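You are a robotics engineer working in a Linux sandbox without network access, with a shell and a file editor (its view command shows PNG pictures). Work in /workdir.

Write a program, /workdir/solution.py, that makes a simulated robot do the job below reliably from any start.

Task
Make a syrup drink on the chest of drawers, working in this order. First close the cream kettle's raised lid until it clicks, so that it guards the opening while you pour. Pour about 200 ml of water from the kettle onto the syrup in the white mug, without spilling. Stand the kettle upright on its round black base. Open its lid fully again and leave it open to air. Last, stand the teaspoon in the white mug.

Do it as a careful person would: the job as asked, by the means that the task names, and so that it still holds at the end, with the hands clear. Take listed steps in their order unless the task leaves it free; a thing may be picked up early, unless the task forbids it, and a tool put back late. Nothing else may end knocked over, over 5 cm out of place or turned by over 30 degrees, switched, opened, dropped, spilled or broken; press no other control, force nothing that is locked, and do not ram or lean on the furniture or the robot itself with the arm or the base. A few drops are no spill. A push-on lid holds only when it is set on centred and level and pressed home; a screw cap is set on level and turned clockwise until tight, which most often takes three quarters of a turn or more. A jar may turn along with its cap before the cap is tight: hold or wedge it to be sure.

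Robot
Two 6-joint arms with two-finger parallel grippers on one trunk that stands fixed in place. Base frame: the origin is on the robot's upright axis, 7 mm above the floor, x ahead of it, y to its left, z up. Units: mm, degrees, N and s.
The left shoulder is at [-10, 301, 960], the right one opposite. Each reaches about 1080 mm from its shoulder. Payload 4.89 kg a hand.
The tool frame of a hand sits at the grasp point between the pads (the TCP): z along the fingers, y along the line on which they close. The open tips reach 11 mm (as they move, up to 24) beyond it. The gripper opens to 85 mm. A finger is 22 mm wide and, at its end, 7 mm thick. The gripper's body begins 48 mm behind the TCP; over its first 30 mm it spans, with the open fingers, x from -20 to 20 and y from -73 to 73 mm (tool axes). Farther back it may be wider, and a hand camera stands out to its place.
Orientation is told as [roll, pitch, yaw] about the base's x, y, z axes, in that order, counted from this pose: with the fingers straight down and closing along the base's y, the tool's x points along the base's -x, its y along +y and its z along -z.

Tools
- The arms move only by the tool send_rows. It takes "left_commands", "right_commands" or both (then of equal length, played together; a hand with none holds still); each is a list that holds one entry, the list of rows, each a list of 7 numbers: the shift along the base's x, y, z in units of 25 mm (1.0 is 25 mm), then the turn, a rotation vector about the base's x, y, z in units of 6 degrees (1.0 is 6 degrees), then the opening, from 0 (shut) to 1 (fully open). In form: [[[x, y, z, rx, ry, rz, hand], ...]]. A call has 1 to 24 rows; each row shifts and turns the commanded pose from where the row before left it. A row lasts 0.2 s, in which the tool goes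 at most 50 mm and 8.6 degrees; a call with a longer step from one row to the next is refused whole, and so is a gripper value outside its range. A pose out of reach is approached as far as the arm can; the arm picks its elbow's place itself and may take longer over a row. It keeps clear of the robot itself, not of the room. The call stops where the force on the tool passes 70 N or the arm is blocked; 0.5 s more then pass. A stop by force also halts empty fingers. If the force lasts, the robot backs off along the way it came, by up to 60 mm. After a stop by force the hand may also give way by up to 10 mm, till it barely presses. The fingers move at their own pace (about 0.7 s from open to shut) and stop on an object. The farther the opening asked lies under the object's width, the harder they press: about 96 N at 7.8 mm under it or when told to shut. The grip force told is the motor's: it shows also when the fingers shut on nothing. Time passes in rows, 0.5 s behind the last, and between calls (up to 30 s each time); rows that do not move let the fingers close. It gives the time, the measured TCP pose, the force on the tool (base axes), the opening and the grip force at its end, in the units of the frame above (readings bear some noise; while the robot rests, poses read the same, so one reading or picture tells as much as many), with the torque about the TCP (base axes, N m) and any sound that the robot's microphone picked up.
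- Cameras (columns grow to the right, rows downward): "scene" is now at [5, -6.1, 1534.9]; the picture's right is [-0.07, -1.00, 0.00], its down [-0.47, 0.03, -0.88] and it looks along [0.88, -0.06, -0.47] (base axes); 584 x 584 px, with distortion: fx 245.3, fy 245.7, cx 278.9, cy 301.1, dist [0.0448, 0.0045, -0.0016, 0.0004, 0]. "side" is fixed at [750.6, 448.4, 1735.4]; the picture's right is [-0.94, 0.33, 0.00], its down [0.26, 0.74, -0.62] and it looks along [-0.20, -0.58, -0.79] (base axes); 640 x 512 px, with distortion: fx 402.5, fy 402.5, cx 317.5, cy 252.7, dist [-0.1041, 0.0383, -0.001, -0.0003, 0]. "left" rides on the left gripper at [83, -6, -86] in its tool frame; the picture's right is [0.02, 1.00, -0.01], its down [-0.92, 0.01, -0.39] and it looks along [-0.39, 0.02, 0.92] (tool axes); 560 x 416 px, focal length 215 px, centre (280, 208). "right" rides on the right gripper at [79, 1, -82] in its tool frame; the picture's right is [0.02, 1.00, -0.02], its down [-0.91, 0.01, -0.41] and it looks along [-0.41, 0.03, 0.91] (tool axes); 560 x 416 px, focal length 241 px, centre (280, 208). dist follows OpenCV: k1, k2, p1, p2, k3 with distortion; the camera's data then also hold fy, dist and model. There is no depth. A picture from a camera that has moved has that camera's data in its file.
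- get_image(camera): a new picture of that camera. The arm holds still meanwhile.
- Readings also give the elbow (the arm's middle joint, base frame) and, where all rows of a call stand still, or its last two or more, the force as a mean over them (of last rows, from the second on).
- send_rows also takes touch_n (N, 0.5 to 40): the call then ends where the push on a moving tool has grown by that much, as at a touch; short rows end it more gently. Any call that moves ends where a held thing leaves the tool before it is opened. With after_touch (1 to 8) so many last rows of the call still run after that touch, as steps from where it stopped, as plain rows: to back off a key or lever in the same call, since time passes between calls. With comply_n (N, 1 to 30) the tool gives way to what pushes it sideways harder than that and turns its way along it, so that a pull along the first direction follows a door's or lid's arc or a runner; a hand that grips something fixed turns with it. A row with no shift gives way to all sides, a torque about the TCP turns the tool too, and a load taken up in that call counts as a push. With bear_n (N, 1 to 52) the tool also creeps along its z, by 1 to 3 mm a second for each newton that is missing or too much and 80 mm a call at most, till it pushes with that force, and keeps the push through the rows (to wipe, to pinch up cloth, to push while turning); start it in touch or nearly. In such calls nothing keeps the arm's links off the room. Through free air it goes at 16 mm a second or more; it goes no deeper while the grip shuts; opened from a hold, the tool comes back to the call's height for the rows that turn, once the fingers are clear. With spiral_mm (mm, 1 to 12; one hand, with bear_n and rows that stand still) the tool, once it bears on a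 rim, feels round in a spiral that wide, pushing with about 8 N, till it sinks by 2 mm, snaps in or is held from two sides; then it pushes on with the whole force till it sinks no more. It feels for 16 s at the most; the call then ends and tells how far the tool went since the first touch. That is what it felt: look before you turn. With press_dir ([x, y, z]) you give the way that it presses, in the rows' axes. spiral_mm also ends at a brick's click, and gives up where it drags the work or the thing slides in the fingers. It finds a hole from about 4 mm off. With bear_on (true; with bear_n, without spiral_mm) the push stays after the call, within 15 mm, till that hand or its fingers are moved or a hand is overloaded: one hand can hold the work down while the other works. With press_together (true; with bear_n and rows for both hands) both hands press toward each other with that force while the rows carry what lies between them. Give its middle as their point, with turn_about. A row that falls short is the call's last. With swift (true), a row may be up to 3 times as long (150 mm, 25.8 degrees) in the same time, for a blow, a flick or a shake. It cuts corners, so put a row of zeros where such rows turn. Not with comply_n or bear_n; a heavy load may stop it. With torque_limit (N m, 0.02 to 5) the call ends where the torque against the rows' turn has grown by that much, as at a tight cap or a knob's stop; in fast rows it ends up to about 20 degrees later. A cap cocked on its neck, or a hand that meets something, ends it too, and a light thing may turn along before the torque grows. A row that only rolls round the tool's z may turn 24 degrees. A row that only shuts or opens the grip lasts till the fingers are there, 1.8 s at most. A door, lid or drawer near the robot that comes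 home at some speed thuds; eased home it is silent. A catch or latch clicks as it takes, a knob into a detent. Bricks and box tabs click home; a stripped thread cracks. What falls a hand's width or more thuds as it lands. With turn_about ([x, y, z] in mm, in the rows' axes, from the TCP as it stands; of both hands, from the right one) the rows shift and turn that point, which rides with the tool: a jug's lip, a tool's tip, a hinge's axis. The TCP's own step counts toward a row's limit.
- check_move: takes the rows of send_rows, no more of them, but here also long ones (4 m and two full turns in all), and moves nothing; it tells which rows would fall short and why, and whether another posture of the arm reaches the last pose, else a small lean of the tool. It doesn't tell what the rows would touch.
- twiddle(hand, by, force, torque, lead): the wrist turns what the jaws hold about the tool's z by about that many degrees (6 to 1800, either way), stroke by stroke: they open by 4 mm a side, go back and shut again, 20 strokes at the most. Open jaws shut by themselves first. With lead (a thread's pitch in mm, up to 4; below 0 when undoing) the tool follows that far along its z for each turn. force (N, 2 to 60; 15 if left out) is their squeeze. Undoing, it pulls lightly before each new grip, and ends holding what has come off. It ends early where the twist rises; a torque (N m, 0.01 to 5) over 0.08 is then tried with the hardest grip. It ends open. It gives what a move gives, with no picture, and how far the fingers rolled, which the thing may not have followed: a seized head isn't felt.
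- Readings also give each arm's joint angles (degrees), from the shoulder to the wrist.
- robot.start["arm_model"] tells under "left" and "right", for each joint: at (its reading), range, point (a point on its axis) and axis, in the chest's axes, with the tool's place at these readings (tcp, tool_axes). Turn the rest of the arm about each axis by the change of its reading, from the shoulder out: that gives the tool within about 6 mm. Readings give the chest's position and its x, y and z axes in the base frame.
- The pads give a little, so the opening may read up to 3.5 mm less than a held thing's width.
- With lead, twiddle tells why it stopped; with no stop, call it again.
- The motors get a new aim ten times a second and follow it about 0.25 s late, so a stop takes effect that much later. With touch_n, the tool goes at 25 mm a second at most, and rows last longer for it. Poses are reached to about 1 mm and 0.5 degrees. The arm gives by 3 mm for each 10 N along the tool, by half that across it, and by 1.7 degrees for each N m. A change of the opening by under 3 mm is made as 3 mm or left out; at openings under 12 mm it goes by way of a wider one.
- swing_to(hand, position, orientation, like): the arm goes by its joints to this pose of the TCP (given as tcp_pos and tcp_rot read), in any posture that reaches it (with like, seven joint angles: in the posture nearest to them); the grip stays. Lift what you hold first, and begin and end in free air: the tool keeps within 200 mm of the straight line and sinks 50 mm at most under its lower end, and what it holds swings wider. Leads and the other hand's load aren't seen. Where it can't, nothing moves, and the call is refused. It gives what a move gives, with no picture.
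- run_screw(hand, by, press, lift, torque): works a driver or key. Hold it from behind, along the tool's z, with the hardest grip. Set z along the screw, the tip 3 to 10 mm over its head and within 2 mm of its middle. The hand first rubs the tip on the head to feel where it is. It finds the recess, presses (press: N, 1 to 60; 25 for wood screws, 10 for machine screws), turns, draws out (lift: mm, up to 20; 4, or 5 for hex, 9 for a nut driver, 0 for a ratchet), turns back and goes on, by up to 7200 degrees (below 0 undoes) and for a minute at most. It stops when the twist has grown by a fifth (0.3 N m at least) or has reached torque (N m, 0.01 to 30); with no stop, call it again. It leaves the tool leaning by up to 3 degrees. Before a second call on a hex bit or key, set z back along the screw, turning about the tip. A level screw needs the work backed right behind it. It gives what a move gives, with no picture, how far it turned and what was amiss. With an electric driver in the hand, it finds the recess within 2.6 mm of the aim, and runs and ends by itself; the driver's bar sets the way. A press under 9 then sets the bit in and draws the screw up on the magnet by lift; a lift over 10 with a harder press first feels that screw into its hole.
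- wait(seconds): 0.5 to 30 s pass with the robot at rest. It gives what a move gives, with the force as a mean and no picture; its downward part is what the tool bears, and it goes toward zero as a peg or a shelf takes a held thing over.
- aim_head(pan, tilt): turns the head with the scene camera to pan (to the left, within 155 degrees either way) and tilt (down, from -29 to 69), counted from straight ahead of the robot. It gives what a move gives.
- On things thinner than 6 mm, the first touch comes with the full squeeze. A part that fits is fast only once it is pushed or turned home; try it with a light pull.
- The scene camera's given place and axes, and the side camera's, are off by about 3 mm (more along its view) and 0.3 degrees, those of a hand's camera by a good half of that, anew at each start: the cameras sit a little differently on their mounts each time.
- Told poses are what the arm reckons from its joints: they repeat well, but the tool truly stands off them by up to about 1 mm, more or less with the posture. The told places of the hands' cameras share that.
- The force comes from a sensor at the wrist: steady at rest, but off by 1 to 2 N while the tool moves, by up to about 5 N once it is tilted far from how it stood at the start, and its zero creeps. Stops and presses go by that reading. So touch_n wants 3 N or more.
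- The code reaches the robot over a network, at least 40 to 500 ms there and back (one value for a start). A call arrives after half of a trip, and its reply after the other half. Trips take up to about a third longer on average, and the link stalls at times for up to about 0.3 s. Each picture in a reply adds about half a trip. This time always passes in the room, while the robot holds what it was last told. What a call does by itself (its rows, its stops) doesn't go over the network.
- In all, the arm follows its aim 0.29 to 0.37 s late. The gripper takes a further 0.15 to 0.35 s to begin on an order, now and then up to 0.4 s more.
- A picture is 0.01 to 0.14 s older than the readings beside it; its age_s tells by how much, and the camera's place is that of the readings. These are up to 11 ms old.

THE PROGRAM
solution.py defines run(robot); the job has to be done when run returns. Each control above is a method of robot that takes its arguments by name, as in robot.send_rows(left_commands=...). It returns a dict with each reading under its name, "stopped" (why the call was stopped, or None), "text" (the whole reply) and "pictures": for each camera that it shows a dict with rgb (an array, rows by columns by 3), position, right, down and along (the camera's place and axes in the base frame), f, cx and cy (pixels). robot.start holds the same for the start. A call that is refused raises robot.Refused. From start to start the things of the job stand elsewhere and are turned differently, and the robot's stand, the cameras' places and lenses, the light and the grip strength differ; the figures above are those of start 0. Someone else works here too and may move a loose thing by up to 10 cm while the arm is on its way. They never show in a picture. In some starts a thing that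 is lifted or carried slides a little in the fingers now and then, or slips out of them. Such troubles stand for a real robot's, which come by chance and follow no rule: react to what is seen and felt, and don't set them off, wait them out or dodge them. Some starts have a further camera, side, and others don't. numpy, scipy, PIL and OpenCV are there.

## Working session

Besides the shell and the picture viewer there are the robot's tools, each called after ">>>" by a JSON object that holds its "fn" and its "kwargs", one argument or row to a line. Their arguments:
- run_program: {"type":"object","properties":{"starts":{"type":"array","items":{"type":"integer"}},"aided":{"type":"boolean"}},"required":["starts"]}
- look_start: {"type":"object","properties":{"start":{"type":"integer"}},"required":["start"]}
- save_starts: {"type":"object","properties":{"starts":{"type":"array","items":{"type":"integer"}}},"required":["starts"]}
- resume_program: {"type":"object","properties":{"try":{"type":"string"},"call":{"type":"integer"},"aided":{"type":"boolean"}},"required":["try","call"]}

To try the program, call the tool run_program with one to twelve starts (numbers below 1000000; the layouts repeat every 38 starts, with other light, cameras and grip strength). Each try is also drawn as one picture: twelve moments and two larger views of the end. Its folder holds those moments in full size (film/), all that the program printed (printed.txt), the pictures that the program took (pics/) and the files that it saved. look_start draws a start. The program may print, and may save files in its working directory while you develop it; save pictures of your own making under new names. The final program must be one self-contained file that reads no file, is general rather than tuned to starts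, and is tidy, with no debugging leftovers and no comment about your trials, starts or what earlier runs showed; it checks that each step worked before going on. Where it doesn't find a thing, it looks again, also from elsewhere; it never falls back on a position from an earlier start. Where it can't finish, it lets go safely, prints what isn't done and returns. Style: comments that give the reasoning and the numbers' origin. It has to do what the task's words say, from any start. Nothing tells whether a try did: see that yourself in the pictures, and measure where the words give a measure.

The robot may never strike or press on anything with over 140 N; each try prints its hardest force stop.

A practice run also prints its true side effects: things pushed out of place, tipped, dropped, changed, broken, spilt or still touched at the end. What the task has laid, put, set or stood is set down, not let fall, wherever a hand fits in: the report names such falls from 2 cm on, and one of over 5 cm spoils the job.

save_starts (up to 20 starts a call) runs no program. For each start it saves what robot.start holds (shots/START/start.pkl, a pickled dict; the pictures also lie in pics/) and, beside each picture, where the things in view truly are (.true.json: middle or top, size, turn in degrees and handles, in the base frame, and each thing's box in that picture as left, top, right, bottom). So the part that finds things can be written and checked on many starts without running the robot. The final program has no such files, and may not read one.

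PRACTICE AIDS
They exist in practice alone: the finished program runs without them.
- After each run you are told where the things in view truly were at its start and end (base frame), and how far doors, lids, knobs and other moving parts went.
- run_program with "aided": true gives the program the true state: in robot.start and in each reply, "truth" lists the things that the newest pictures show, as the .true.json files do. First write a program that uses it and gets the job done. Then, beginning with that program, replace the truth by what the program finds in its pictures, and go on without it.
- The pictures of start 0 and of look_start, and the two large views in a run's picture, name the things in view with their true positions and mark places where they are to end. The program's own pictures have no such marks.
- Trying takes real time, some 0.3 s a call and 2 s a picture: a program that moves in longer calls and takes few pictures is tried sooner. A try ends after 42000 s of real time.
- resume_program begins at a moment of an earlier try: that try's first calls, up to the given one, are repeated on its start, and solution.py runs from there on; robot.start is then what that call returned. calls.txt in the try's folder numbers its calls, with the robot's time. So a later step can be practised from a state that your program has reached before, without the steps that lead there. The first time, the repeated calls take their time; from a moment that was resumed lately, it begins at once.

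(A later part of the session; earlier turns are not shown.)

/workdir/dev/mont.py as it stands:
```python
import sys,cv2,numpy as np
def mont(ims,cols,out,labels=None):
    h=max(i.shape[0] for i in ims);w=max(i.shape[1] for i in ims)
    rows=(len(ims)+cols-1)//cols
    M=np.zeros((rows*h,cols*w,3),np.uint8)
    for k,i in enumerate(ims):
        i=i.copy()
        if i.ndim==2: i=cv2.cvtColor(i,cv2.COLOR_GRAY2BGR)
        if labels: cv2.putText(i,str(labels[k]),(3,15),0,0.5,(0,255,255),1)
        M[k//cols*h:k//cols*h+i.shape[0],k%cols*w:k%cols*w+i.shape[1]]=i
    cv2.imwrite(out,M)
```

```bash
cd /workdir && sed -n 1,330p src/g_job.py
```

```text
# ---------------------------------------------------------------------------
# The job. The right hand works the lid and carries the kettle; the left hand
# watches the mug, steadies the kettle and sets the spoon.
# ---------------------------------------------------------------------------

WATER = 200.0  # ml
ML_PER_DEGREE = 24.0  # about the most that the running kettle gives for more tilt, from its length and bore
POUR_TILTS = np.arange(40.0, 91, 5)  # full, it would run from about 50 degrees on; level, it is all but empty
HIGHEST_FALL = 65.0  # from the lip to the rim; from any higher, the stream could miss the mug
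GRIP_POINT = np.array([-122.5, 0, 132])  # high on the handle's straight part
# Yaw and dip of the fingers. From the robot's side and nearly level, pouring is a roll
# of the wrist. The further grips let the spout point further away from the robot.
HANDLE_GRIPS = ((-90, 12), (-80, 10), (-70, 10), (-60, 12))
SAG_PER_MM = 2.1  # degrees that the handle turns between the 22 mm pads as it prises them apart
BALANCED = 57.0  # the tilt at which its weight hangs under the grip, so that it sags no more
CATCH_FORCE = 55.0  # N: more than the 49 that a catch takes at most, less than the 70 that stop the arm
ARM_STIFFNESS = 1.7  # N per mm asked for, at the fingertips of a nearly level hand
KETTLE_OPENING, SPOON_OPENING = 50.0, 24.0
KNOB_STANDOFF, HANDLE_STANDOFF = 48.0, 85.0  # the fingers are clear of each when drawn back so far


class Job(Worker):
    def __init__(self, robot):
        super().__init__(robot)
        self.at_kettle = False  # whether the right fingers are round its knob or handle
        self.hold = None  # the held kettle's pose in the right tool's frame, without sag
        self.tight_gap = self.worst_sag = 0.0
        self.seat = None  # the kettle's pose on its base
        self.syrup = None  # the level in the mug before pouring
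        self.poured = 0.0
        self.pour_yaw = None
        self.spoon_grip = None  # the left tool's pose in the held spoon's frame

    # --- The lid -------------------------------------------------------------

    def knob_grip(self, angle):
        """The fingertips on the knob, from the robot's side. Dipping 35 degrees
        clears the lid, and keeps the wrist off the wall when the lid is up."""
        kettle = self.room.kettle
        shut = tool_pose(KNOB * kettle.scale, -90, 35, (4, 0, 14))
        return kettle.pose @ turn(-Y * angle, HINGE * kettle.scale) @ shut

    def swing_lid(self, angle, spin=25):
        self.move("right", [self.knob_grip(step) for step in np.linspace(self.room.lid, angle, 30)], spin=spin)
        self.room.set_lid(angle)

    def take(self, grip, distance, width):
        """Grips a part of the kettle, after a last look from `distance` short of it."""
        kettle = self.room.kettle
        self.travel("right", backed(grip, distance), KETTLE_OPENING)
        seen = kettle.fitted(self.look(*CAMERAS), upright(10, 5, 2))
        log('take', round(seen.match, 2), seen.at(GRIP_POINT) - kettle.at(GRIP_POINT))
        if seen.match < 0.55 or np.linalg.norm(seen.at(GRIP_POINT) - kettle.at(GRIP_POINT)) > 7:
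            raise Disturbed("the kettle was moved")
        self.at_kettle = True
        self.move("right", [grip], speed=60)
        if abs(self.arms.grip("right", 0) - width * kettle.scale) > 5:
            raise Disturbed("the fingers missed the kettle")
        # The shutting fingers pull the hand over to where the kettle truly is.
        pull = difference(grip, self.arms.measured("right"))[0] @ grip[:3, 1]
        kettle.pose = shift(pull * grip[:3, 1]) @ kettle.pose

    def leave_kettle(self, distance=KNOB_STANDOFF):
        self.arms.grip("right", KETTLE_OPENING - 3)
        self.hold, self.at_kettle = None, False
        self.back_off("right", distance)

    def read_lid(self):
        self.travel("right", backed(self.knob_grip(LID_OPEN), KNOB_STANDOFF), KETTLE_OPENING)
        view, = self.look("right")
        angle = lid_angle(view, self.room.kettle.fitted([view], upright(8, 3, 1)))
        log('lid', angle, round(DBG[-1], 2))
        self.room.set_lid(LID_OPEN if angle > LID_OPEN - 3.5 else angle)  # within the camera's error of the stop

    def close_lid(self):
        self.read_lid()
        self.arms.clicked &= self.room.lid == 0
        self.take(self.knob_grip(self.room.lid), KNOB_STANDOFF, KNOB_WIDTH)
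        self.swing_lid(min(self.room.lid, LID_AJAR))
        free = self.arms.force("right")[2]
        for _ in range(22):
            if self.arms.clicked or self.arms.force("right")[2] - free > CATCH_FORCE:
                break
            self.move("right", [shift(-2 * Z) @ self.arms.pose["right"]], speed=20)
        # Easing up any further could pull a weak catch open again.
        self.move("right", [shift(-1.5 * Z) @ self.arms.measured("right")], speed=30)
        self.room.set_lid(0.0)
        self.leave_kettle()
        if not self.arms.clicked:
            raise Disturbed("the lid did not click")

    def open_lid(self):
        if not self.room.kettle_raised():
            self.seat_kettle()
        if self.room.lid < LID_OPEN:
            self.take(self.knob_grip(self.room.lid), KNOB_STANDOFF, KNOB_WIDTH)
            if self.room.lid == 0:
                self.unlatch()
            self.swing_lid(LID_OPEN - 6)
            self.swing_lid(LID_OPEN + 2.5, spin=4)  # a stiff hinge feels like the stop, so it is eased 3 mm past it
            self.leave_kettle()
            self.read_lid()
        if self.room.lid < LID_OPEN:
            raise Disturbed("the lid is not fully open")
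        if not self.kettle_seated():
            self.seat_kettle()
            self.read_lid()
            raise Disturbed("the kettle had come off its base")

    def unlatch(self):
        """The catch may hold five times the kettle's weight. So the shut left fingers
        bear on the spout, just clear of the lid, as hard as the knob is pulled."""
        kettle = self.room.kettle
        rests = [kettle.pose @ tool_pose(np.array([70, 12, RIM_HEIGHT]) * kettle.scale, yaw, dip, (11, 0, 16))
                 for dip in (22, 28, 38) for yaw in (180, 170, -170, 160, -160)]
        rest = max(rests, key=lambda pose: min(self.gap("left", pose, 0, ("kettle",)), 15))
        log('rests', [round(max(-99, self.gap("left", pose, 0, ("kettle",)))) for pose in rests])
        clear = shift(15 * Z) @ backed(rest, 50)
        self.travel("left", clear, 0)
        self.move("left", [shift(8 * Z) @ rest], speed=60)
        free, start = {hand: self.arms.force(hand)[2] for hand in HANDS}, self.arms.measured("right")[2, 3]
        self.move("left", [rest], speed=20)
        for _ in range(40):
            press, pull = self.arms.force("left")[2] - free["left"], free["right"] - self.arms.force("right")[2]
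            risen, sunk = self.arms.measured("right")[2, 3] - start, rest[2, 3] - self.arms.measured("left")[2, 3]
            log('pull', round(pull, 1), round(press, 1), round(risen, 1), round(sunk, 1))
            if risen > 4 or sunk > 8 or pull > CATCH_FORCE:  # while the catch holds, the knob gives 2 mm at most
                break
            missing = max(pull, 8) - press
            steps = {"left": -np.clip(1 + missing / ARM_STIFFNESS, 0, 3), "right": 2 if missing < 4 else 0}
            self.arms.send({hand: [shift(steps[hand] * Z) @ self.arms.pose[hand]] for hand in HANDS})
        self.look("right")
        self.move("right", [shift(Z) @ self.arms.measured("right")], speed=30)
        self.move("left", [shift(8 * Z) @ rest], speed=60)
        self.move("left", [clear], speed=80)
        self.room.set_lid(max(np.degrees(risen / (KNOB - HINGE)[0]), 0))
        self.swing_lid(self.room.lid + 4)
        log('freed', free["right"] - self.arms.force("right")[2])
        if self.arms.gap("right") < KNOB_WIDTH / 2 or free["right"] - self.arms.force("right")[2] > 7:
            self.swing_lid(0)
            raise Disturbed("the catch did not open")
        self.overlook()
        self.look("right")

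    # --- Carrying the kettle -------------------------------------------------

    def handle_grip(self, yaw, dip):
        point = GRIP_POINT * self.room.scale
        return self.room.kettle.pose @ turn(HANDLE_LEAN * Y, point) @ tool_pose(point, yaw, dip, (0, 0, 3))

    def sag(self):
        """The kettle's weight prises a weak grip open, and it hangs forward by this angle."""
        if self.hold is None or self.room.kettle.moved(self.arms.pose["right"] @ self.hold).tilt > BALANCED:
            return 0.0
        return SAG_PER_MM * max(self.arms.gap("right") - self.tight_gap, 0)

    def nod(self, angle):
        return turn(angle * Y, GRIP_POINT * self.room.scale)

    def tool_for(self, pose):
        return pose @ np.linalg.inv(self.hold @ self.nod(self.sag()))

    def held_balls(self, pose):
        """The room that the kettle takes at this pose, however it may sag on the way."""
        kettle = self.room.kettle.moved(pose)
        nods = (-self.sag(), self.worst_sag - self.sag()) if kettle.tilt < BALANCED else (-self.sag(), 0)
        return np.vstack([kettle_balls(kettle.moved(pose @ self.nod(nod)), 0) for nod in set(np.round(nods))])

    def carry(self, poses, speed=90, spin=18):
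        """Moves the held kettle through these poses of its own."""
        stopped = self.arms.move("right", [self.tool_for(pose) for pose in poses], speed, spin)
        self.worst_sag = max(self.worst_sag, self.sag())
        self.room.kettle.pose = self.arms.pose["right"] @ self.hold @ self.nod(self.sag())
        if self.arms.gap("right") < HANDLE_RADIUS or "left the tool" in (stopped or ""):
            self.hold = None
            raise Disturbed("the kettle slipped out of the hand")
        if stopped:
            raise Disturbed(f"the kettle was stopped: {stopped}")

    def see_hold(self, views, lifted=True):
        """Measures how the kettle now sits in the hand; tells whether it was seen.
        Between the pads it can only slide and swivel. Once it is balanced, its tilt
        is taken from the arm alone: a degree too much would be 20 ml."""
        kettle, tool = self.room.kettle, self.arms.pose["right"]
        freedom = (10 if lifted else 1, 2, 4, 5, 5, 4 * (kettle.tilt < BALANCED - 15), 0)
        slides = [np.eye(4), shift(12 * X)] + [turn(angle * axis) for axis in (X, Y) for angle in (-6, 6)]
        fits = [kettle.moved(tool @ slide @ np.linalg.inv(tool) @ kettle.pose).fitted(views, freedom, frame=tool)
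                for slide in (slides if lifted else slides[:1])]
        fits[0].match += 0.03  # in doubt, it has not slid
        seen = best_match(fits, 0.5)
        if seen is None:
            log('hold not seen')
            return False
        log('hold', round(seen.match, 2), seen.at(LIP) - kettle.at(LIP), HOLDERR(seen))
        kettle.pose = seen.pose
        self.hold = np.linalg.inv(self.arms.pose["right"]) @ seen.pose @ self.nod(-self.sag())
        return True

    def kettle_way(self, goal):
        """Poses that lead to the goal as low as the things in between allow."""
        middle = shift(100 * Z)
        poses = [between(self.room.kettle.pose @ middle, goal @ middle, share) @ shift(-100 * Z)
                 for share in np.linspace(0, 1, 21)]
        rises = [self.room.rise(self.held_balls(pose), 14) for pose in poses]
        rises = ndimage.uniform_filter1d(ndimage.maximum_filter1d(rises, 5), 3)
        return [shift(rise * Z) @ pose for rise, pose in zip(rises, poses)] + [goal]

    def lift_kettle(self, grip):
        self.overlook()
        self.take(grip, HANDLE_STANDOFF, 2 * HANDLE_RADIUS)
        self.tight_gap = self.arms.gap("right")
        self.hold = np.linalg.inv(self.arms.pose["right"]) @ self.room.kettle.pose
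        # The seat is measured just as the kettle will be on its return, so the cameras' errors cancel.
        self.see_hold(self.look(*CAMERAS), lifted=False)
        start = self.room.kettle.pose
        if self.seat is None:
            self.seat = start if self.room.kettle_raised() else self.room.seat()
        for rise in (4, 8, 12, 16, 22, 28, 28, 28):  # short steps keep it level on the base's plug as it sags
            if self.room.kettle.place[2] < start[2, 3] + 26:
                self.carry([shift(rise * Z) @ start], speed=30)

    def carry_home(self):
        """Rights the kettle and holds it just over its base."""
        tilts = POUR_TILTS[POUR_TILTS < self.room.kettle.tilt - 3]
        if len(tilts):
            self.carry([self.pour_pose(self.pour_yaw, tilt) for tilt in tilts[::-1]])
        self.carry(self.kettle_way(shift(28 * Z) @ self.seat))

    def lower_kettle(self):
        self.carry([shift(12 * Z) @ self.seat], speed=30)
        for _ in range(3):  # the noise of the force may end a try early
            if self.room.kettle.place[2] > self.seat[2, 3] + 2:
                self.arms.feel("right", (self.seat[2, 3] - 7 - self.room.kettle.place[2]) * Z, 8, step=1.0)
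                self.room.kettle.pose = self.arms.pose["right"] @ self.hold @ self.nod(self.sag())
        self.leave_kettle(HANDLE_STANDOFF)

    def seat_kettle(self):
        room = self.room
        if self.hold is None:
            self.lift_kettle(self.handle_grip(*HANDLE_GRIPS[0]))
        self.carry_home()
        self.overlook()
        views = self.look(*CAMERAS)
        self.see_hold(views)
        base = search_base(room.behind(views, "kettle", "mug", "bottle"), room.base)
        log('base', *DBG[-1])
        if base is not None and np.linalg.norm(base.place - room.base.place) > 7:
            self.seat, room.base = shift(base.place - room.base.place) @ self.seat, base
            self.carry_home()
        for _ in range(4):
            self.carry([shift(18 * Z) @ self.seat], speed=40)
            self.see_hold(self.look(*CAMERAS))
            move, rotvec = difference(room.kettle.pose, shift(18 * Z) @ self.seat)
            if np.linalg.norm(move) < 2.5 and np.linalg.norm(rotvec) < 1.5:
                break
        self.lower_kettle()
        if not self.kettle_seated():
            raise Disturbed("the kettle does not sit on its base")

    def kettle_seated(self):
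        """On the plug, the foot has 6 mm of play. Beside it, it stands 7 mm higher or leans by 3 degrees."""
        room = self.room
        seen = room.kettle.fitted(self.look(*CAMERAS), (8, 8, 8, 4, 4, 4, 0))
        off = seen.at(100 * Z) - apply(room.seat() if self.seat is None else self.seat, 100 * room.scale * Z)
        log('seat', round(seen.match, 2), off, round(seen.tilt, 1))
        seated = seen.match > 0.55 and np.linalg.norm(off[:2]) < 10 and off[2] < 4 and seen.tilt < 2.5
        room.kettle.pose = shift(room.seat()[:3, 3]) @ turn(Z * seen.yaw) if seated else seen.pose
        return seated

    # --- Pouring -------------------------------------------------------------

    def pour_pose(self, yaw, tilt):
        """The lip just over the rim, short of the middle: the stream runs on by itself."""
        lip = self.room.mug.at(MUG_HEIGHT * Z) + 6 * Z - 17 * heading(yaw)
        pose = shift(lip) @ turn(Z * yaw) @ turn(Y * tilt) @ shift(-LIP * self.room.scale)
        return shift(self.room.rise(self.held_balls(pose), 9) * Z) @ pose

    def pour_yaws(self):
        """The directions of the spout in which the lip gets down to the mug, with their costs, the best first."""
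        room, turns = self.room, np.arange(-90, 71, 5)
        yaws, rim = bearing(room.top[:3, 1]) + turns, room.mug.at(MUG_HEIGHT * Z)
        falls = np.array([max(room.kettle.moved(self.pour_pose(yaw, tilt)).at(LIP)[2] for tilt in (70, 80, 90))
                          for yaw in yaws]) - rim[2]
        narrow = ndimage.maximum_filter1d(falls, 3) > HIGHEST_FALL  # there it only just passes a tall neighbour
        return sorted((cost, yaw) for cost, yaw, fall in zip(falls + 20 * narrow + np.abs(turns) / 5, yaws, falls)
                      if fall < HIGHEST_FALL)

    def can_pour(self, yaw, hold):
        poses = [self.pour_pose(yaw, tilt) for tilt in POUR_TILTS]
        return all(self.gap("right", pose @ np.linalg.inv(hold), 2 * HANDLE_RADIUS, ("kettle", "arm")) > 8
                   for pose in poses + self.kettle_way(poses[0]))

    def pouring_grip(self):
        """The grip on the handle that lets the arm pour best, even if it turns out 3 degrees askew."""
        options = [(cost + 8 * rank, yaw, angles) for cost, yaw in self.pour_yaws()
                   for rank, angles in enumerate(HANDLE_GRIPS)]
        for _, yaw, angles in sorted(options):
            grip = self.handle_grip(*angles)
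            hold = np.linalg.inv(grip) @ self.room.kettle.pose
            if (all(self.gap("right", backed(grip, distance), KETTLE_OPENING, ("kettle", "arm")) > 5
                    for distance in (0, HANDLE_STANDOFF))
                    and all(self.can_pour(yaw, hold @ turn(askew * Z, GRIP_POINT)) for askew in (-3, 3))):
                log('handle', yaw, angles)
                return grip
        raise Unfinished("the kettle cannot be brought to the mug")

    def watch_mug(self, kettle_poses):
        """Sets the left camera clear of the kettle's way, 30 degrees off the
        mug's axis: from there it sees the far wall down to the syrup."""
        room, rim = self.room, self.room.mug.at(MUG_HEIGHT * Z)
        arms = [self.body("right", pose @ np.linalg.inv(self.hold), 2 * HANDLE_RADIUS) for pose in kettle_poses]
        swept = np.vstack(arms + [self.held_balls(pose) for pose in kettle_poses])
        options = []
        for side, distance, yaw, (lean, dip) in itertools.product((55, 25, 85, -10, -50), (230, 270, 320),
                                                                  range(-120, 61, 30), ((30, 105), (15, 97), (15, 113))):
            sight = -unit(heading(self.pour_yaw + side) + np.sqrt(3) * Z)
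            eye = rim - distance * sight
            pose = turn(lean * unit(np.cross(-Z, sight)), eye) @ tool_pose(eye, yaw, dip, HAND_CAMERA)
            x, _, z = sight @ pose[:3, :3]
            balls = self.body("left", pose, FULL_OPENING)
            if balls is not None and -0.42 < x / z < -0.15:  # well between the picture's edge and the fingers
                line_of_sight = np.c_[np.linspace(eye, rim - 90 * sight, 6), np.zeros(6)]
                gap = min(ball_gap(balls, swept), room.gap(np.vstack([balls, line_of_sight])))
                options.append((min(gap, 35) - distance / 20 - abs(side - 55) / 12 - abs(yaw) / 60, gap, pose))
        for _, gap, pose in sorted(options, key=lambda option: -option[0])[:6]:
            if gap > 12 and self.route("left", pose, FULL_OPENING):
                log('watch', round(gap))
                self.travel("left", pose, FULL_OPENING)
                return
        raise Unfinished("there is no place from which to watch the mug")
```

```bash
cd /workdir && sed -n 330,640p src/g_job.py; cat dev/aid.py dev/main.py dev/mock.py dev/L.sh
```

```text
        raise Unfinished("there is no place from which to watch the mug")

    def read_level(self):
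        """The level in the mug; None while a stream runs, for that washes the colour out."""
        view, = self.room.behind(self.look("left"), "kettle")
        mug = self.room.mug.fitted([view], upright(6), (9, 6, 4, 2.5, 2))
        if mug.match < 0.5 or np.linalg.norm(mug.place - self.room.mug.place) > 7:
            log('mug', mug.match, mug.place - self.room.mug.place)
            raise Disturbed("the mug was moved")
        self.room.mug = mug
        level = liquid_level(view, mug)
        log('level', round(self.room.kettle.tilt, 1), level and round(level, 1), round(mug.match, 2), round(DBG[-1], 2))
        return level

    def measure_water(self):
        for _ in range(3):
            level = self.read_level()
            if level is not None:
                if self.syrup is None:
                    self.syrup = level
                self.room.level = level
                self.poured = (level - self.syrup) * np.pi * MUG_BORE**2 * self.room.scale**3 / 1000
                log('poured', round(self.poured))
                return
            self.arms.wait(0.5)
        raise Disturbed("the level in the mug cannot be seen")

    def tip(self, tilt, spin=6):
        tilts = np.linspace(self.room.kettle.tilt, tilt, 4)[1:]
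        self.carry([self.pour_pose(self.pour_yaw, step) for step in tilts], spin=spin)

    def let_run(self, amount):
        """Holds still for 3.5 s, or until this much will have run out. The wrist
        weighs to 2 ml at rest but only to 30 ml across a move. So it counts between
        readings, and adds one and a half intervals for tipping and tipping back."""
        start, weights = self.arms.reply["t"], []
        while self.arms.reply["t"] < start + 3.5:
            self.arms.wait(0.5)
            weights.append(-self.arms.force("right")[2] / 9.81e-3)
            lost = -np.diff(weights)
            if len(lost) and lost.sum() + 1.5 * (lost[0] + lost[-1]) > amount:
                break
        log('ran', round(amount), (weights[0] - np.array(weights)).round())

    def bring_kettle(self):
        if self.hold is None:
            self.lift_kettle(self.pouring_grip())
        self.see_hold(self.look(*CAMERAS))
        self.pour_yaw = next((yaw for _, yaw in self.pour_yaws() if self.can_pour(yaw, self.hold)), None)
        if self.pour_yaw is None:
            self.seat_kettle()
            raise Disturbed("the kettle has to be gripped anew")
        poses = [self.pour_pose(self.pour_yaw, tilt) for tilt in POUR_TILTS]
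        self.watch_mug(self.kettle_way(poses[0])[::3] + poses[::2])
        self.measure_water()
        WEIGH(self)
        for share in (0.5, 1):  # with a look at the mug half way
            way = self.kettle_way(self.pour_pose(self.pour_yaw, POUR_TILTS[0]))
            self.carry(way[:int(share * len(way))])
            self.read_level()
        if not self.see_hold(self.look(*CAMERAS)):
            raise Disturbed("the kettle is not seen in the hand")

    def pour(self):
        """Tilts until the water runs, then pours in portions. After each the
        kettle tips back a little, so that the stream stops and the level shows."""
        self.bring_kettle()
        tilt, portion = 45.0, None
        while self.poured < WATER - 6:
            before, missing = self.poured, WATER + 4 - self.poured  # a stirred-up level reads about 1 mm high
            if portion is None:  # it has not run yet
                step = min(5 if tilt < 64 else 3, 1 + missing / 50)
            else:  # the stream dies away so slowly that a quarter of the last portion is still to come
                step = np.clip((missing - portion / 4) / (ML_PER_DEGREE * self.room.scale**3), 0, 3.5)
                step = max(step, 1.0) if portion < 5 else step
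            tilt += step
            if tilt > POUR_TILTS[-1] + 4:
                raise Unfinished(f"the kettle is empty after {self.poured:.0f} ml")
            self.tip(tilt)
            if portion is None:
                level = self.read_level()
                if level is not None and level < self.room.level + 2:
                    self.see_hold(self.look(*HANDS))
                    continue
            self.let_run(missing)
            self.tip(tilt - 6, spin=15)
            self.measure_water()
            self.see_hold(self.look(*HANDS))
            if portion is not None or self.poured > before + 8:
                portion = self.poured - before
        self.carry_home()
        self.measure_water()
        print(f"Poured {self.poured:.0f} ml.")
        WEIGH(self)

    # --- The spoon -----------------------------------------------------------

    def spoon_stands(self, grip):
        """Ways to stand the spoon, taken at `grip`, on the mug's floor, the best
        first: merit, tool pose with the tip over the mug's middle, final pose."""
        room, stands = self.room, []
        tip = spoon_point(SPOON_HALF) * room.scale
        for yaw, slope in itertools.product(range(0, 360, 15), (62, 72, 84)):
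            held = turn(Z * yaw) @ turn(Y * slope) @ shift(-tip) @ grip
            over = shift(room.mug.at(MUG_HEIGHT * Z) + 15 * Z) @ held
            final = shift(room.mug.at(6 * Z) + 50 * np.cos(np.radians(slope)) * heading(yaw)) @ held
            gap = min(self.gap("left", pose, SPOON_OPENING, ("spoon", "load")) for pose in (over, final, backed(final, 60)))
            if gap > 4:
                joints = joints_for("left", final)
                spare = np.minimum(joints - JOINT_RANGE[:, 0], JOINT_RANGE[:, 1] - joints).min()
                arm = self.gap("left", final, SPOON_OPENING, ("spoon", "load", "mug"))
                stands.append((min(gap, 10) + min(arm, 35) / 2 + min(spare, 30) / 5 - abs(slope - 72) / 5, over, final))
        return sorted(stands, key=lambda stand: -stand[0])

    def grip_gap(self, pose):
        return min(self.gap("left", backed(pose, distance), SPOON_OPENING, ("spoon", "top", "load"))
                   for distance in (0, 30, 60, 90))

    def spoon_grips(self, spoon_pose, alongs, cants=(0,)):
        """Tool poses in the spoon's frame, with their merits, the best first. The
        fingers' lowest corner meets the top at one of `alongs`. They lean along
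        the spoon as far as its neighbours make them."""
        grips = []
        for along, lean, cant, flip in itertools.product(alongs, range(-34, 51, 12), cants, (180, 0)):
            corner = (11 * np.sign(lean), 0, 24)
            grip = turn(X * cant) @ tool_pose(along * self.room.scale * X, 0, 90 - lean, corner) @ turn(Z * flip)
            gap = self.grip_gap(spoon_pose @ grip)
            if gap > -3:
                grips.append((min(gap, 20) - abs(lean - 14) / 10 - abs(cant) / 2, grip))
        return sorted(grips, key=lambda option: -option[0])

    def plan_spoon_grip(self, spoon_pose):
        """A grip far enough up the handle for the fingers to end above the drink, or None."""
        options = []
        for merit, grip in self.spoon_grips(spoon_pose, (-36,)):
            if merit > 4 and len(options) < 5:
                options += [(merit + stand[0] / 2, grip) for stand in self.spoon_stands(grip)[:1]]
        return max(options, key=lambda option: option[0])[1] if options else None

    def fingers_down(self, pose):
        """Finds the top with the left fingertips, by feel, near this pose."""
        self.move("left", [shift(7 * Z) @ pose], speed=50)
        for _ in range(3):  # the noise of the force may end a try early
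            above = self.arms.pose["left"][2, 3] - pose[2, 3]
            if above > 3:
                self.arms.feel("left", -(above + 8) * Z, 5, step=1.0)
        self.move("left", [shift(0.6 * Z) @ self.arms.measured("left")])  # the tips go that much further as they shut

    def pick_spoon(self):
        room = self.room
        self.scan(lambda seen: room.update(seen) and room.find_spoon(seen))
        if room.spoon is None:
            raise Unfinished("the spoon was not found")
        grip = self.plan_spoon_grip(room.spoon.pose)
        if grip is None:
            # Any grip will do to fetch it out. Only the neck lies high enough for canted fingers.
            grips = self.spoon_grips(room.spoon.pose, (-16, -36)) + self.spoon_grips(room.spoon.pose, (2,), (0, -12, 12))
            if not grips:
                raise Unfinished("there is no room to take the spoon")
            grip = max(grips, key=lambda option: option[0])[1]
        log('grip', grip[:3, 3], grip[:3, 2].round(2).tolist(), round(grip[1, 1]), round(self.grip_gap(room.spoon.pose @ grip)))
        self.travel("left", backed(room.spoon.pose @ grip, 90), SPOON_OPENING + 10)
        for distance in (90, 40):
            self.move("left", [backed(room.spoon.pose @ grip, distance)], speed=80)
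            seen = room.spoon.fitted(self.look("left"), upright(4, 3, 1), (8, 6, 4, 2.5, 2))
            log('spoon', round(seen.match, 2), *difference(room.spoon.pose, seen.pose))
            if seen.match < 0.5 or np.linalg.norm(seen.place - room.spoon.place) > 8:
                raise Disturbed("the spoon was moved")
            room.spoon = seen
        self.arms.opening["left"] = SPOON_OPENING
        self.fingers_down(room.spoon.pose @ grip)
        self.arms.grip("left", 0)
        middles = apply(np.linalg.inv(grip), spoon_point(np.linspace(-60, 56, 6)) * room.scale)
        self.load["left"], self.spoon_grip, room.spoon = np.c_[middles, np.full(6, 14)], grip, None
        self.move("left", [shift(10 * Z) @ backed(self.arms.pose["left"], 25)], speed=50)
        if not self.holds_spoon():
            raise Disturbed("the fingers missed the spoon")

    def holds_spoon(self):
        if not 1.5 < self.arms.gap("left") < 13:  # the handle is 5 to 10 mm wide
            self.load["left"], self.spoon_grip = np.zeros((0, 4)), None
        return self.spoon_grip is not None

    def release_spoon(self):
        self.arms.grip("left", SPOON_OPENING)
        self.load["left"], self.spoon_grip = np.zeros((0, 4)), None
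        self.back_off("left", 60)

    def lay_spoon(self):
        """Lays the held spoon where there is most room, turned so that it is easy to take."""
        room = self.room
        places = apply(room.top, grid(np.arange(-140, 141, 20), np.arange(-100, 321, 20), 0).reshape(-1, 3) * room.scale)
        free = np.array([room.gap(np.r_[place, 0][None], ("top",)) for place in places])
        for place, yaw in itertools.product(places[peaks(places, free, 6, 60)], sorted(range(-180, 180, 30), key=abs)):
            pose = shift(place) @ turn(Z * yaw) @ self.spoon_grip
            if (self.grip_gap(pose) > 15 and self.plan_spoon_grip(shift(place) @ turn(Z * yaw)) is not None
                    and self.route("left", shift(40 * Z) @ pose)):
                log('lay', place, yaw)
                self.travel("left", shift(40 * Z) @ pose)
                self.fingers_down(pose)
                return self.release_spoon()
        raise Unfinished("there is no free place for the spoon")

    def mug_in_place(self):
        mug = self.room.mug.fitted(self.room.behind(self.look(*CAMERAS), "kettle"), upright(6), (9, 6, 4, 2.5, 2))
        log('mug', round(mug.match, 2), mug.place - self.room.mug.place)
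        return mug.match > 0.5 and np.linalg.norm(mug.place - self.room.mug.place) < 7

    def stand_spoon(self):
        self.travel("right", PARKED["right"], FULL_OPENING)
        if self.room.spoon is None and not self.holds_spoon() and self.spoon_is_in():
            return  # it has slipped in by itself
        for _ in range(3):
            if not self.holds_spoon():
                self.pick_spoon()
            stand = next((stand for stand in self.spoon_stands(self.spoon_grip)[:6] if self.route("left", stand[1])), None)
            if stand is not None:
                break
            self.lay_spoon()
        else:
            raise Unfinished("the spoon cannot be brought to the mug")
        _, over, final = stand
        self.travel("left", over)
        for checked_twice in (False, True):  # low down the hand may hide the mug; then it rises for another look
            if not self.mug_in_place():
                raise Disturbed("the mug was moved")
            self.arms.feel("left", final[:3, 3] + 12 * Z - over[:3, 3], 6, step=5.0)
            above = self.arms.pose["left"][2, 3] - final[2, 3]
            if above < 25 and self.holds_spoon() and (checked_twice or self.mug_in_place()):
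                break
            self.move("left", [over], speed=60)
            if checked_twice or not self.holds_spoon():
                raise Disturbed("the spoon missed the mug")
        self.arms.feel("left", -(above + 3) * Z, 3, step=1.0)
        self.release_spoon()
        if not self.spoon_is_in():
            raise Disturbed("the spoon does not stand in the mug")

    def spoon_is_in(self):
        for height, ahead in ((330, 0), (400, -60)):
            self.hover("left", tool_pose(self.room.mug.place + (ahead, 0, height)))
            view, = self.look("left")
            if spoon_in_mug(view, self.room.mug.fitted([view], upright(6)), self.room.level):
                log('in mug', DBG[-1])
                return True
        return False

    # --- Order and trouble -----------------------------------------------------

    def recover(self, step):
        """Frees the hands as far as needed and looks at the things anew."""
        room = self.room
        if self.hold is not None:
            self.carry_home()
        if self.hold is not None or self.holds_spoon():
            self.scan(room.update)
        elif step != self.stand_spoon:
            self.let_go()
            room.kettle, _ = self.find_kettle()
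            elsewhere = np.linalg.norm(room.kettle.place - room.seat()[:3, 3]) > 15
            if elsewhere and room.kettle_raised() and room.kettle.tilt < 1:  # the base has gone along with it
                room.base.pose, self.seat = room.kettle.pose @ shift(-FOOT_HEIGHT * room.scale * Z), None
            self.read_lid()

    def let_go(self):
        """Sets down what is held and takes the hands off it."""
        if self.hold is not None:
            self.carry_home()
            self.lower_kettle()
        elif self.at_kettle:
            self.leave_kettle()
        if self.holds_spoon():
            self.lay_spoon()

    def clear_hands(self):
        self.let_go()
        for hand in HANDS:
            self.travel(hand, PARKED[hand], FULL_OPENING)

    def insist(self, step, tries=7):
        for attempt in range(tries):
            try:
                if attempt and self.room is not None and step != self.clear_hands:
                    self.recover(step)
                log('==', step.__name__); self.robot.tag = step.__name__[:5]
                return step()
            except Disturbed as trouble:
                print(f"Trouble: {trouble}.")
        raise Unfinished(f"it failed {tries} times")

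    def work(self):
        steps = [(self.survey, "find the things"), (self.close_lid, "close the lid"), (self.pour, "pour the water"),
                 (self.seat_kettle, "stand the kettle on its base"), (self.open_lid, "open the lid"),
                 (self.stand_spoon, "stand the spoon in the mug")]
        steps = [s for s in steps if s[0].__name__ not in SKIP]
        for remaining in (steps, [(self.clear_hands, "take the hands clear")]):
            try:
                while remaining:
                    self.insist(remaining[0][0])
                    remaining.pop(0)
            except (Unfinished, self.robot.Refused) as trouble:
                print(f"Not done: {', '.join(name for _, name in remaining)} ({trouble}).")


import pickle
np.set_printoptions(precision=1,suppress=True,linewidth=200)
def log(*a):
    with open('log.txt','a') as f: print(*a,file=f)
TRUTH={}
class Spy:
    """dev wrapper: logs calls, saves pictures with truth"""
    def __init__(s,r):
        s.r=r; s.start=r.start; s.Refused=r.Refused; s.n=0; s.last=r.start; s.note(r.start); s.tag=''; s.quiet=False
    def note(s,r):
        for t in r.get('truth') or []: TRUTH[t['name']]=t
    def __getattr__(s,name):
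        def call(**k):
            r=getattr(s.r,name)(**k); s.n+=1; s.note(r)
            if name=='get_image':
                p=dict(r['pictures'][k['camera']]); p['truth']=dict(TRUTH); p['read']={a:v for a,v in s.last.items() if a not in('pictures','truth','text')}; p['cam']=k['camera']; p['t']=r.get('t')
                p['rgb']=cv2.imencode('.png',p['rgb'])[1]
                pickle.dump(p,open(f'p{s.n:03d}_{k["camera"]}_{s.tag}.pkl','wb'))
            else:
                s.last=r
                ex=[l[:90] for l in r['text'].split('\n') if not l.startswith(('t:','left_','right_','chest','head','left joints','right joints','stops so'))]
                for h in HANDS:
                    if not s.quiet and (h+'_commands' in k or (name=='wait' and h=='right')):
                        log(f'  #{s.n}',r['t'],h[0],r[h+'_tcp_pos'],'F',r.get(h+'_mean force',r[h+'_force']),'g',r[h+'_finger_gap'],round(r[h+'_gripper_force']),*ex)
            return r
        return call
def true_kettle(T):
    s=T['kettle']['size'][0]/219; y=T['kettle']['yaw']+180
    o=np.array(T['kettle']['centre'])+32*s*heading(y); o[2]=T['kettle']['foot_top_z'][0]
    return shift(o)@turn(Z*y),s
def true_mug(T):
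    m=T['mug']; c=np.array(m['centre'])-(m['size'][0]-m['size'][1])/2*heading(m['yaw']); c[2]=m['foot_top_z'][1]; return c
DBG=[]
SKIP=()
def HOLDERR(seen):
    k=TRUTH.get('kettle')
    return k and ((seen.at((-32,0,97.5))-k['centre']).round().tolist(),round(seen.tilt-k['tilt'],1))
def WEIGH(job,n=3):
    if not n: return
    A=job.arms; p=A.pose['right']; w=[]; job.robot.quiet=True
    for i in range(n):
        A.send({'right':[shift(Z*2)@p,p,p,p,p]}); w.append(-A.force('right')[2])
    job.robot.quiet=False; log('WEIGH',round(np.mean(w),2),round(np.std(w),2))
_sv=Job.survey
def survey(self):
    _sv(self)
    if 'pour' in SKIP: self.room.level=11+200e3/np.pi/35**2/self.room.scale**3
Job.survey=survey
def run(robot):
    Job(Spy(robot)).work()
# kinematic mock: runs the job's logic with true places, no pictures
exec(open('/workdir/dev/D.py').read())
OT=pickle.load(open('/workdir/dev/others.pkl','rb')); SKIP=(); LOG=[]
def log(*a): LOG.append(a)
HOLDERR=WEIGH=lambda *a:None
class Mock:
    class Refused(Exception): pass
    def __init__(s,n):
        s.start=pickle.load(open(f'/workdir/shots/{n}/start.pkl','rb')); s.r={k:v for k,v in s.start.items() if k!='pictures'}; s.wet=0; s.maxtilt=0; s.mingap=99; s.tt=0
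    def rep(s,dt):
        A=s.job.arms; j=s.job; s.r=dict(s.r,t=s.r['t']+dt,stopped=None,heard='click' if j.room and j.room.lid==3 else '')
        if j.hold is not None: s.tt+=dt
        for h in HANDS:
            p=A.pose[h]; q=joints_for(h,p)
            if q is None: print('   IK none',h,s.tag,p[:3,3])
            else: s.r[h+'_joint angles']=np.insert(q,2,0)
            s.r[h+'_tcp_pos']=p[:3,3]; s.r[h+'_tcp_rot']=Rotation.from_matrix((p@tool_pose((0,0,0)))[:3,:3]).as_euler('xyz',degrees=True)
            s.r[h+'_finger_gap']=A.opening[h] or (22.5+(s.weak if j.hold is not None and j.room.kettle.place[2]>j.room.top[2,3]+19 and j.room.kettle.moved(p@j.hold).tilt<45 else 0) if h=='right' else 8 if s.tag=='stand' else 0)
        return s.r
    def send_rows(s,**k):
        rows=np.array((k.get('left_commands') or k['right_commands'])[0])
        assert len(rows)<=24 and np.linalg.norm(rows[:,:3],axis=1).max()<2 and np.linalg.norm(rows[:,3:6],axis=1).max()<8.6/6
        return s.rep(.7+.2*len(rows))
    def wait(s,seconds): return s.rep(seconds+.5)
    def aim_head(s,**k): return s.rep(1)
def _fit(self,*a,**k):
    t=self.moved(self.pose); t.match=.9; return t
Thing.fitted=_fit
def trial(n,rng,weak=0,move=False):
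    global search_kettle,search_top,search_wall,search_mug,search_spoon,search_base,lid_angle,liquid_level,spoon_in_mug
    W=true_job(n).room; W.others=dict(OT[n]); s=W.scale
    def free(p,r,wo): 
        q=abs(apply(np.linalg.inv(W.top),p)); return W.gap(np.r_[p,r][None],wo+('top',))>20 and (q[:2]<TOP_SIZE/2*s-r).all()
    while 'tumbler' not in W.others:
        p=apply(W.top,np.array([rng.uniform(-170,0),rng.uniform(0,350),0])*s)
        if free(p,41,()): W.others['tumbler']=p
    while move:
        d=rng.uniform(50,100)*heading(rng.uniform(0,360))
        if free(W.mug.place+d,42,('mug',)) and free(W.mug.at(60*X)+d,10,('mug',)): W.mug.pose=shift(d)@W.mug.pose; break
    m=Mock(n); m.weak=weak; m.tag=''; j=m.job=Job(m); j.look=lambda *c:[_R() for _ in c]; LOG.clear(); m.lips=[]
    search_kettle=lambda v:_fit(W.kettle); search_top=lambda *a:W.top; search_wall=lambda *a:W.wall; search_mug=lambda *a:_fit(W.mug)
    def search_spoon(*a):
        l=[x for x in LOG if x[0]=='lay']; return W.spoon.moved(shift(l[-1][1])@turn(Z*l[-1][2])) if l else _fit(W.spoon)
    def search_base(v,b): DBG.append((0,)); return b
    def lid_angle(*a): DBG.append(0); return 82
    def spoon_in_mug(*a): return True
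    def liquid_level(*a):
        k=j.room.kettle; m.maxtilt=max(m.maxtilt,k.tilt); DBG.append(0)
        if k.tilt>60: m.lips.append(k.at(LIP)[2]-W.mug.at(95*Z)[2])
        return 11+max(0,m.maxtilt-74)*20e3/np.pi/35**2/s**3
    Room.behind=lambda self,v,*a:v
    def fo(self,v): self.others=dict(W.others); return True
    Room.find_others=fo
    j.let_run=lambda a:(liquid_level(),m.rep(3))
    t=time.time(); j.work()
    print(n,'t',round(m.r['t']),round(m.tt),'cpu',round(time.time()-t),'ml',round(j.poured),'yaw',j.pour_yaw and round(j.pour_yaw),'lip',np.round(m.lips[:1]+[min(m.lips or [0])]).tolist(),[(x[0],x[-1]) for x in LOG if x[0] in('handle','watch','lay')],flush=True)
if __name__=='__main__':
    for n in eval(sys.argv[1]): trial(n,np.random.default_rng(n+100*int(sys.argv[2])),float(sys.argv[3]),int(sys.argv[2]))
# compact log
sed -e 's/, /,/g; s/; the commanded pose is now.*//; s/\.[0-9]\([],]\)/\1/1; s/\.[0-9]\([],]\)/\1/1; s/\.[0-9]\([],]\)/\1/1' | cut -c1-${W:-150}
```

```bash
cd /workdir && ls runs | tail -15; ls runs/017_start171 | head -30; ls runs/017_start171/film; cat runs/017_start171/printed.txt; grep -n "== stand" -A60 runs/017_start171/log.txt | sh dev/L.sh | tail -45; cat dev/D.py
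```

```text
016_start170
016_start172
016_start210
017_start164
017_start167
017_start171
017_start174
017_start176
017_start178
017_start179
017_start180
017_start181
017_start182
017_start183
017_start184
calls.txt
film
film.png
log.txt
p004_left_surve.pkl
p005_right_surve.pkl
p006_scene_surve.pkl
p008_left_surve.pkl
p010_right_surve.pkl
p012_right_surve.pkl
p014_left_surve.pkl
p016_left_surve.pkl
p018_right_close.pkl
p020_left_close.pkl
p021_right_close.pkl
p022_scene_close.pkl
p040_left_pour.pkl
p041_right_pour.pkl
p042_scene_pour.pkl
p045_left_pour.pkl
p046_right_pour.pkl
p047_scene_pour.pkl
p054_left_pour.pkl
p055_right_pour.pkl
p056_scene_pour.pkl
p058_left_pour.pkl
p063_left_pour.pkl
p065_left_pour.pkl
p066_left_pour.pkl
p067_right_pour.pkl
00_0s.png
01_18s.png
02_39s.png
03_56s.png
04_67s.png
05_88s.png
06_110s.png
07_143s.png
08_156s.png
09_177s.png
10_219s.png
11_253s.png
Poured 194 ml.
Trouble: the left arm was stopped: stopped in row 3 (left hand): the arm was blocked (forearm on something outside); the commanded pose is now the measured one.
161:== stand_spoon
162-  #180 199.7 r [400,-380,1278] F [0.4,-0.3,-0.3] g 84.8 0
163-  #181 201.5 l [642,335,1224] F [-0.1,0.6,-0.8] g 85.3 0
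164-  #183 203.6 l [665,147,1224] F [0.0,1.2,0.9] g 85.3 0
165-grip [-43.3   0.   25] [-0.17,0,-0.98] 1 22
166-  #185 207.9 l [748,304,937] F [-0.2,0.1,0.6] g 34.1 0
167-  #186 208.9 l [748,304,937] F [0.09,0.38,0.46] g 34.1 0
168-spoon 0.84 [-0.5  0.4 -0. ] [-0.  -0.  -0]
169-  #188 210.5 l [738,304,888] F [0.4,0.4,0.8] g 34.1 0
170-spoon 0.85 [ 0.2  0.1 -0] [-0.   0.  -0]
171-  #190 212.1 l [732,303,855] F [0.4,0.3,0.5] g 23.9 0
172-  #191 215.0 l [732,303,848] F [-0.4,1.0,2.2] g 23.9 0 stopped in row 12 (left hand): the force on the tool changed by as much as was asked; the 
173-  #192 215.9 l [732,303,848] F [0.0,1.2,1.2] g 23.9 0
174-  #193 217.7 l [732,303,848] F [-0.08,0.3,1.84] g 8.8 92
175-  #194 219.2 l [736,304,882] F [-0.5,-0.5,0.4] g 8.8 93
176-  #195 224.6 l [763,177,1060] F [0.4,0.1,-0.6] g 8.3 93
177-  #196 228.7 l [811,131,1049] F [3.0,-2.5,-1.0] g 8.3 93
178-mug 0.9 [-0.8  0.1  0. ]
179-  #200 233.6 l [804,144,956] F [2.8,-2.7,-1.6] g 8.3 93
180-mug 0.9 [-0.5  0.1  0. ]
181-  #204 237.6 l [803,144,952] F [2.8,-2.1,-1.5] g 8.3 93 the left forearm leant on something,up to 67 N hardest press of base,trunk or arm so far: 
182-  #205 239.1 l [803,144,952] F [2.88,-2.74,-1.15] g 23.7 0 the left forearm leant on something,up to 83 N hardest press of base,trunk or arm so fa
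183-  #206 240.2 l [800,146,953] F [3.1,-3.9,-1.7] g 23.7 0 the left forearm leant on something,up to 73 N hardest press of base,trunk or arm so far: 
184:== stand_spoon
185-  #207 241.2 r [401,-380,1278] F [0.19,-0.34,-0.19] g 84.8 0 the left forearm leant on something,up to 7 N hardest press of base,trunk or arm so f
186-  #208 244.8 l [795,146,1067] F [0.9,0.5,-1.3] g 85.3 0 hardest press of base,trunk or arm so far: 82 N
187-  #209 248.3 l [791,146,1153] F [-0.3,0.3,-0.1] g 85.3 0 hardest press of base,trunk or arm so far: 82 N
188-in mug 0.47340643
189-== clear_hands
190-  #211 252.3 l [419,379,1279] F [0.1,0.6,0.2] g 85.3 0 hardest press of base,trunk or arm so far: 82 N
191-  #212 253.3 r [401,-380,1278] F [0.05,-0.07,0.43] g 84.8 0 hardest press of base,trunk or arm so far: 82 N
# dev loader: all src + helpers
DBG=[]
import glob,pickle,sys,os,time
sys.path.insert(0,'/workdir/dev')
from mont import mont
for _f in sorted(glob.glob('/workdir/src/*.py')): exec(compile(open(_f).read(),_f,'exec'))
exec(open('/workdir/dev/aid.py').read())
def P(f):
    p=pickle.load(open(sorted(glob.glob(f if f[0]=='/' else '/workdir/'+f))[0],'rb'))
    if p['rgb'].ndim<3: p['rgb']=cv2.imdecode(p['rgb'],1)
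    return p
R8=sorted(glob.glob('/workdir/runs/008*'))
class _R: pass
def V(f):
    p=P(f) if isinstance(f,str) else f; r=_R(); r.start=p['read']; A=Arms(r); c=p['cam']
    balls=np.vstack([A.balls(h) for h in HANDS if h!=c]); balls[:,3]=np.maximum(balls[:,3],16)
    v=View(c,p,balls,*((A.measured(c),A.gap(c)) if c in HANDS else ())); v.p=p; v.T=p['truth']; v.A=A; return v
def draw(v,things=(),pts=(),k=2,crop=None,g=.7):
    im=cv2.resize((255*(v.p['rgb'][...,::-1]/255.)**g).astype('uint8'),None,fx=k,fy=k,interpolation=cv2.INTER_CUBIC); al=[]
    for P_,col in [(t.seen_edges(v)[0],(0,255,0)) for t in things]+[(p,(0,0,255)) for p in pts]:
        for q in (v.project(np.reshape(P_,(-1,3)))+.5)*k-.5:
            if abs(q).max()<5000: cv2.circle(im,tuple(np.round(q).astype(int).tolist()),1,col,-1); al.append(q)
    if crop and al:
        c=(np.min(al,0)+np.max(al,0))/2; return cv2.getRectSubPix(im,crop,tuple(np.round(c).tolist()))
    return im
def err(t,K,s):
    d,r=difference(K,t.pose); return np.r_[d,r,100*(t.scale/s-1),100*t.match]
def calib(outline,q0,views,truth,reach=(5,4,3,3)):
    q=np.array(q0,float)
    for rc in reach:
        J=[];O=[];W=[]
        for v in views:
            K,s=truth(v.T); p,a=Thing(lambda e:outline(e,*q),K,s).seen_edges(v)
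            if not len(p): continue
            o,c=v.edges(p,a,rc); ps=[Thing(lambda e:outline(e,*(q+d)),K,s).seen_edges(v)[0] for d in np.eye(len(q))*1e-4]
            if any(len(x)!=len(p) for x in ps): continue
            J.append(np.array([((x-p)*a).sum(1)*1e4 for x in ps]).T); O.append(o); W.append((c>.08)/(1+(o/1.5)**2))
        J=np.vstack(J);O=np.concatenate(O);W=np.concatenate(W); q+=np.linalg.solve(J.T*W@J+np.eye(len(q)),J.T@(W*O))
    print(q,'mad',round(np.median(abs(O[W>0])),2),'found',round((W>0).mean(),2)); return q
def true_job(n):
    import json
    T={}
    for f in glob.glob(f'/workdir/shots/{n}/pics/*.true.json'):
        for t in json.load(open(f))['things']: T[t['name']]=t
    K,s=true_kettle(T); k=Thing(kettle_outline,K,s); top=K@turn(-90*Z)@shift(np.array([36,192,-16])*s); z=top[2,3]; room=Room(k,top,651*s)
    at=lambda n:np.r_[T[n]['centre'][:2],z]
    room.others={a:at(b) for a,b in dict(flask='vacuum flask',tin='tea tin',bottle='water bottle',tumbler='tumbler').items() if b in T}
    room.mug=Thing(mug_outline,shift(np.r_[true_mug(T)[:2],z])@turn(Z*T['mug']['yaw']),s); room.spoon=Thing(spoon_outline,shift(at('teaspoon'))@turn(Z*T['teaspoon']['yaw']),s,STEEL)
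    r=_R(); r.start=P(R8[0]+'/*scene*.pkl')['read']; j=Job(r); j.room=room; j.T=T; return j
def job_from(T):
    K,s=true_kettle(T); k=Thing(kettle_outline,K,s); top=K@turn(-90*Z)@shift(np.array([36,192,-16])*s); z=top[2,3]; room=Room(k,top,651*s)
    at=lambda n:np.r_[T[n]['centre'][:2],z]
    room.others={a:at(b) for a,b in dict(flask='vacuum flask',tin='tea tin',bottle='water bottle',tumbler='tumbler').items() if b in T}
    room.mug=Thing(mug_outline,shift(np.r_[true_mug(T)[:2],z])@turn(Z*T['mug']['yaw']),s); room.spoon=Thing(spoon_outline,shift(at('teaspoon'))@turn(Z*T['teaspoon']['yaw']),s,STEEL)
    r=_R(); r.start=P('runs/011_start76/p054*')['read']; j=Job(r); j.room=room; j.T=T; return j
```

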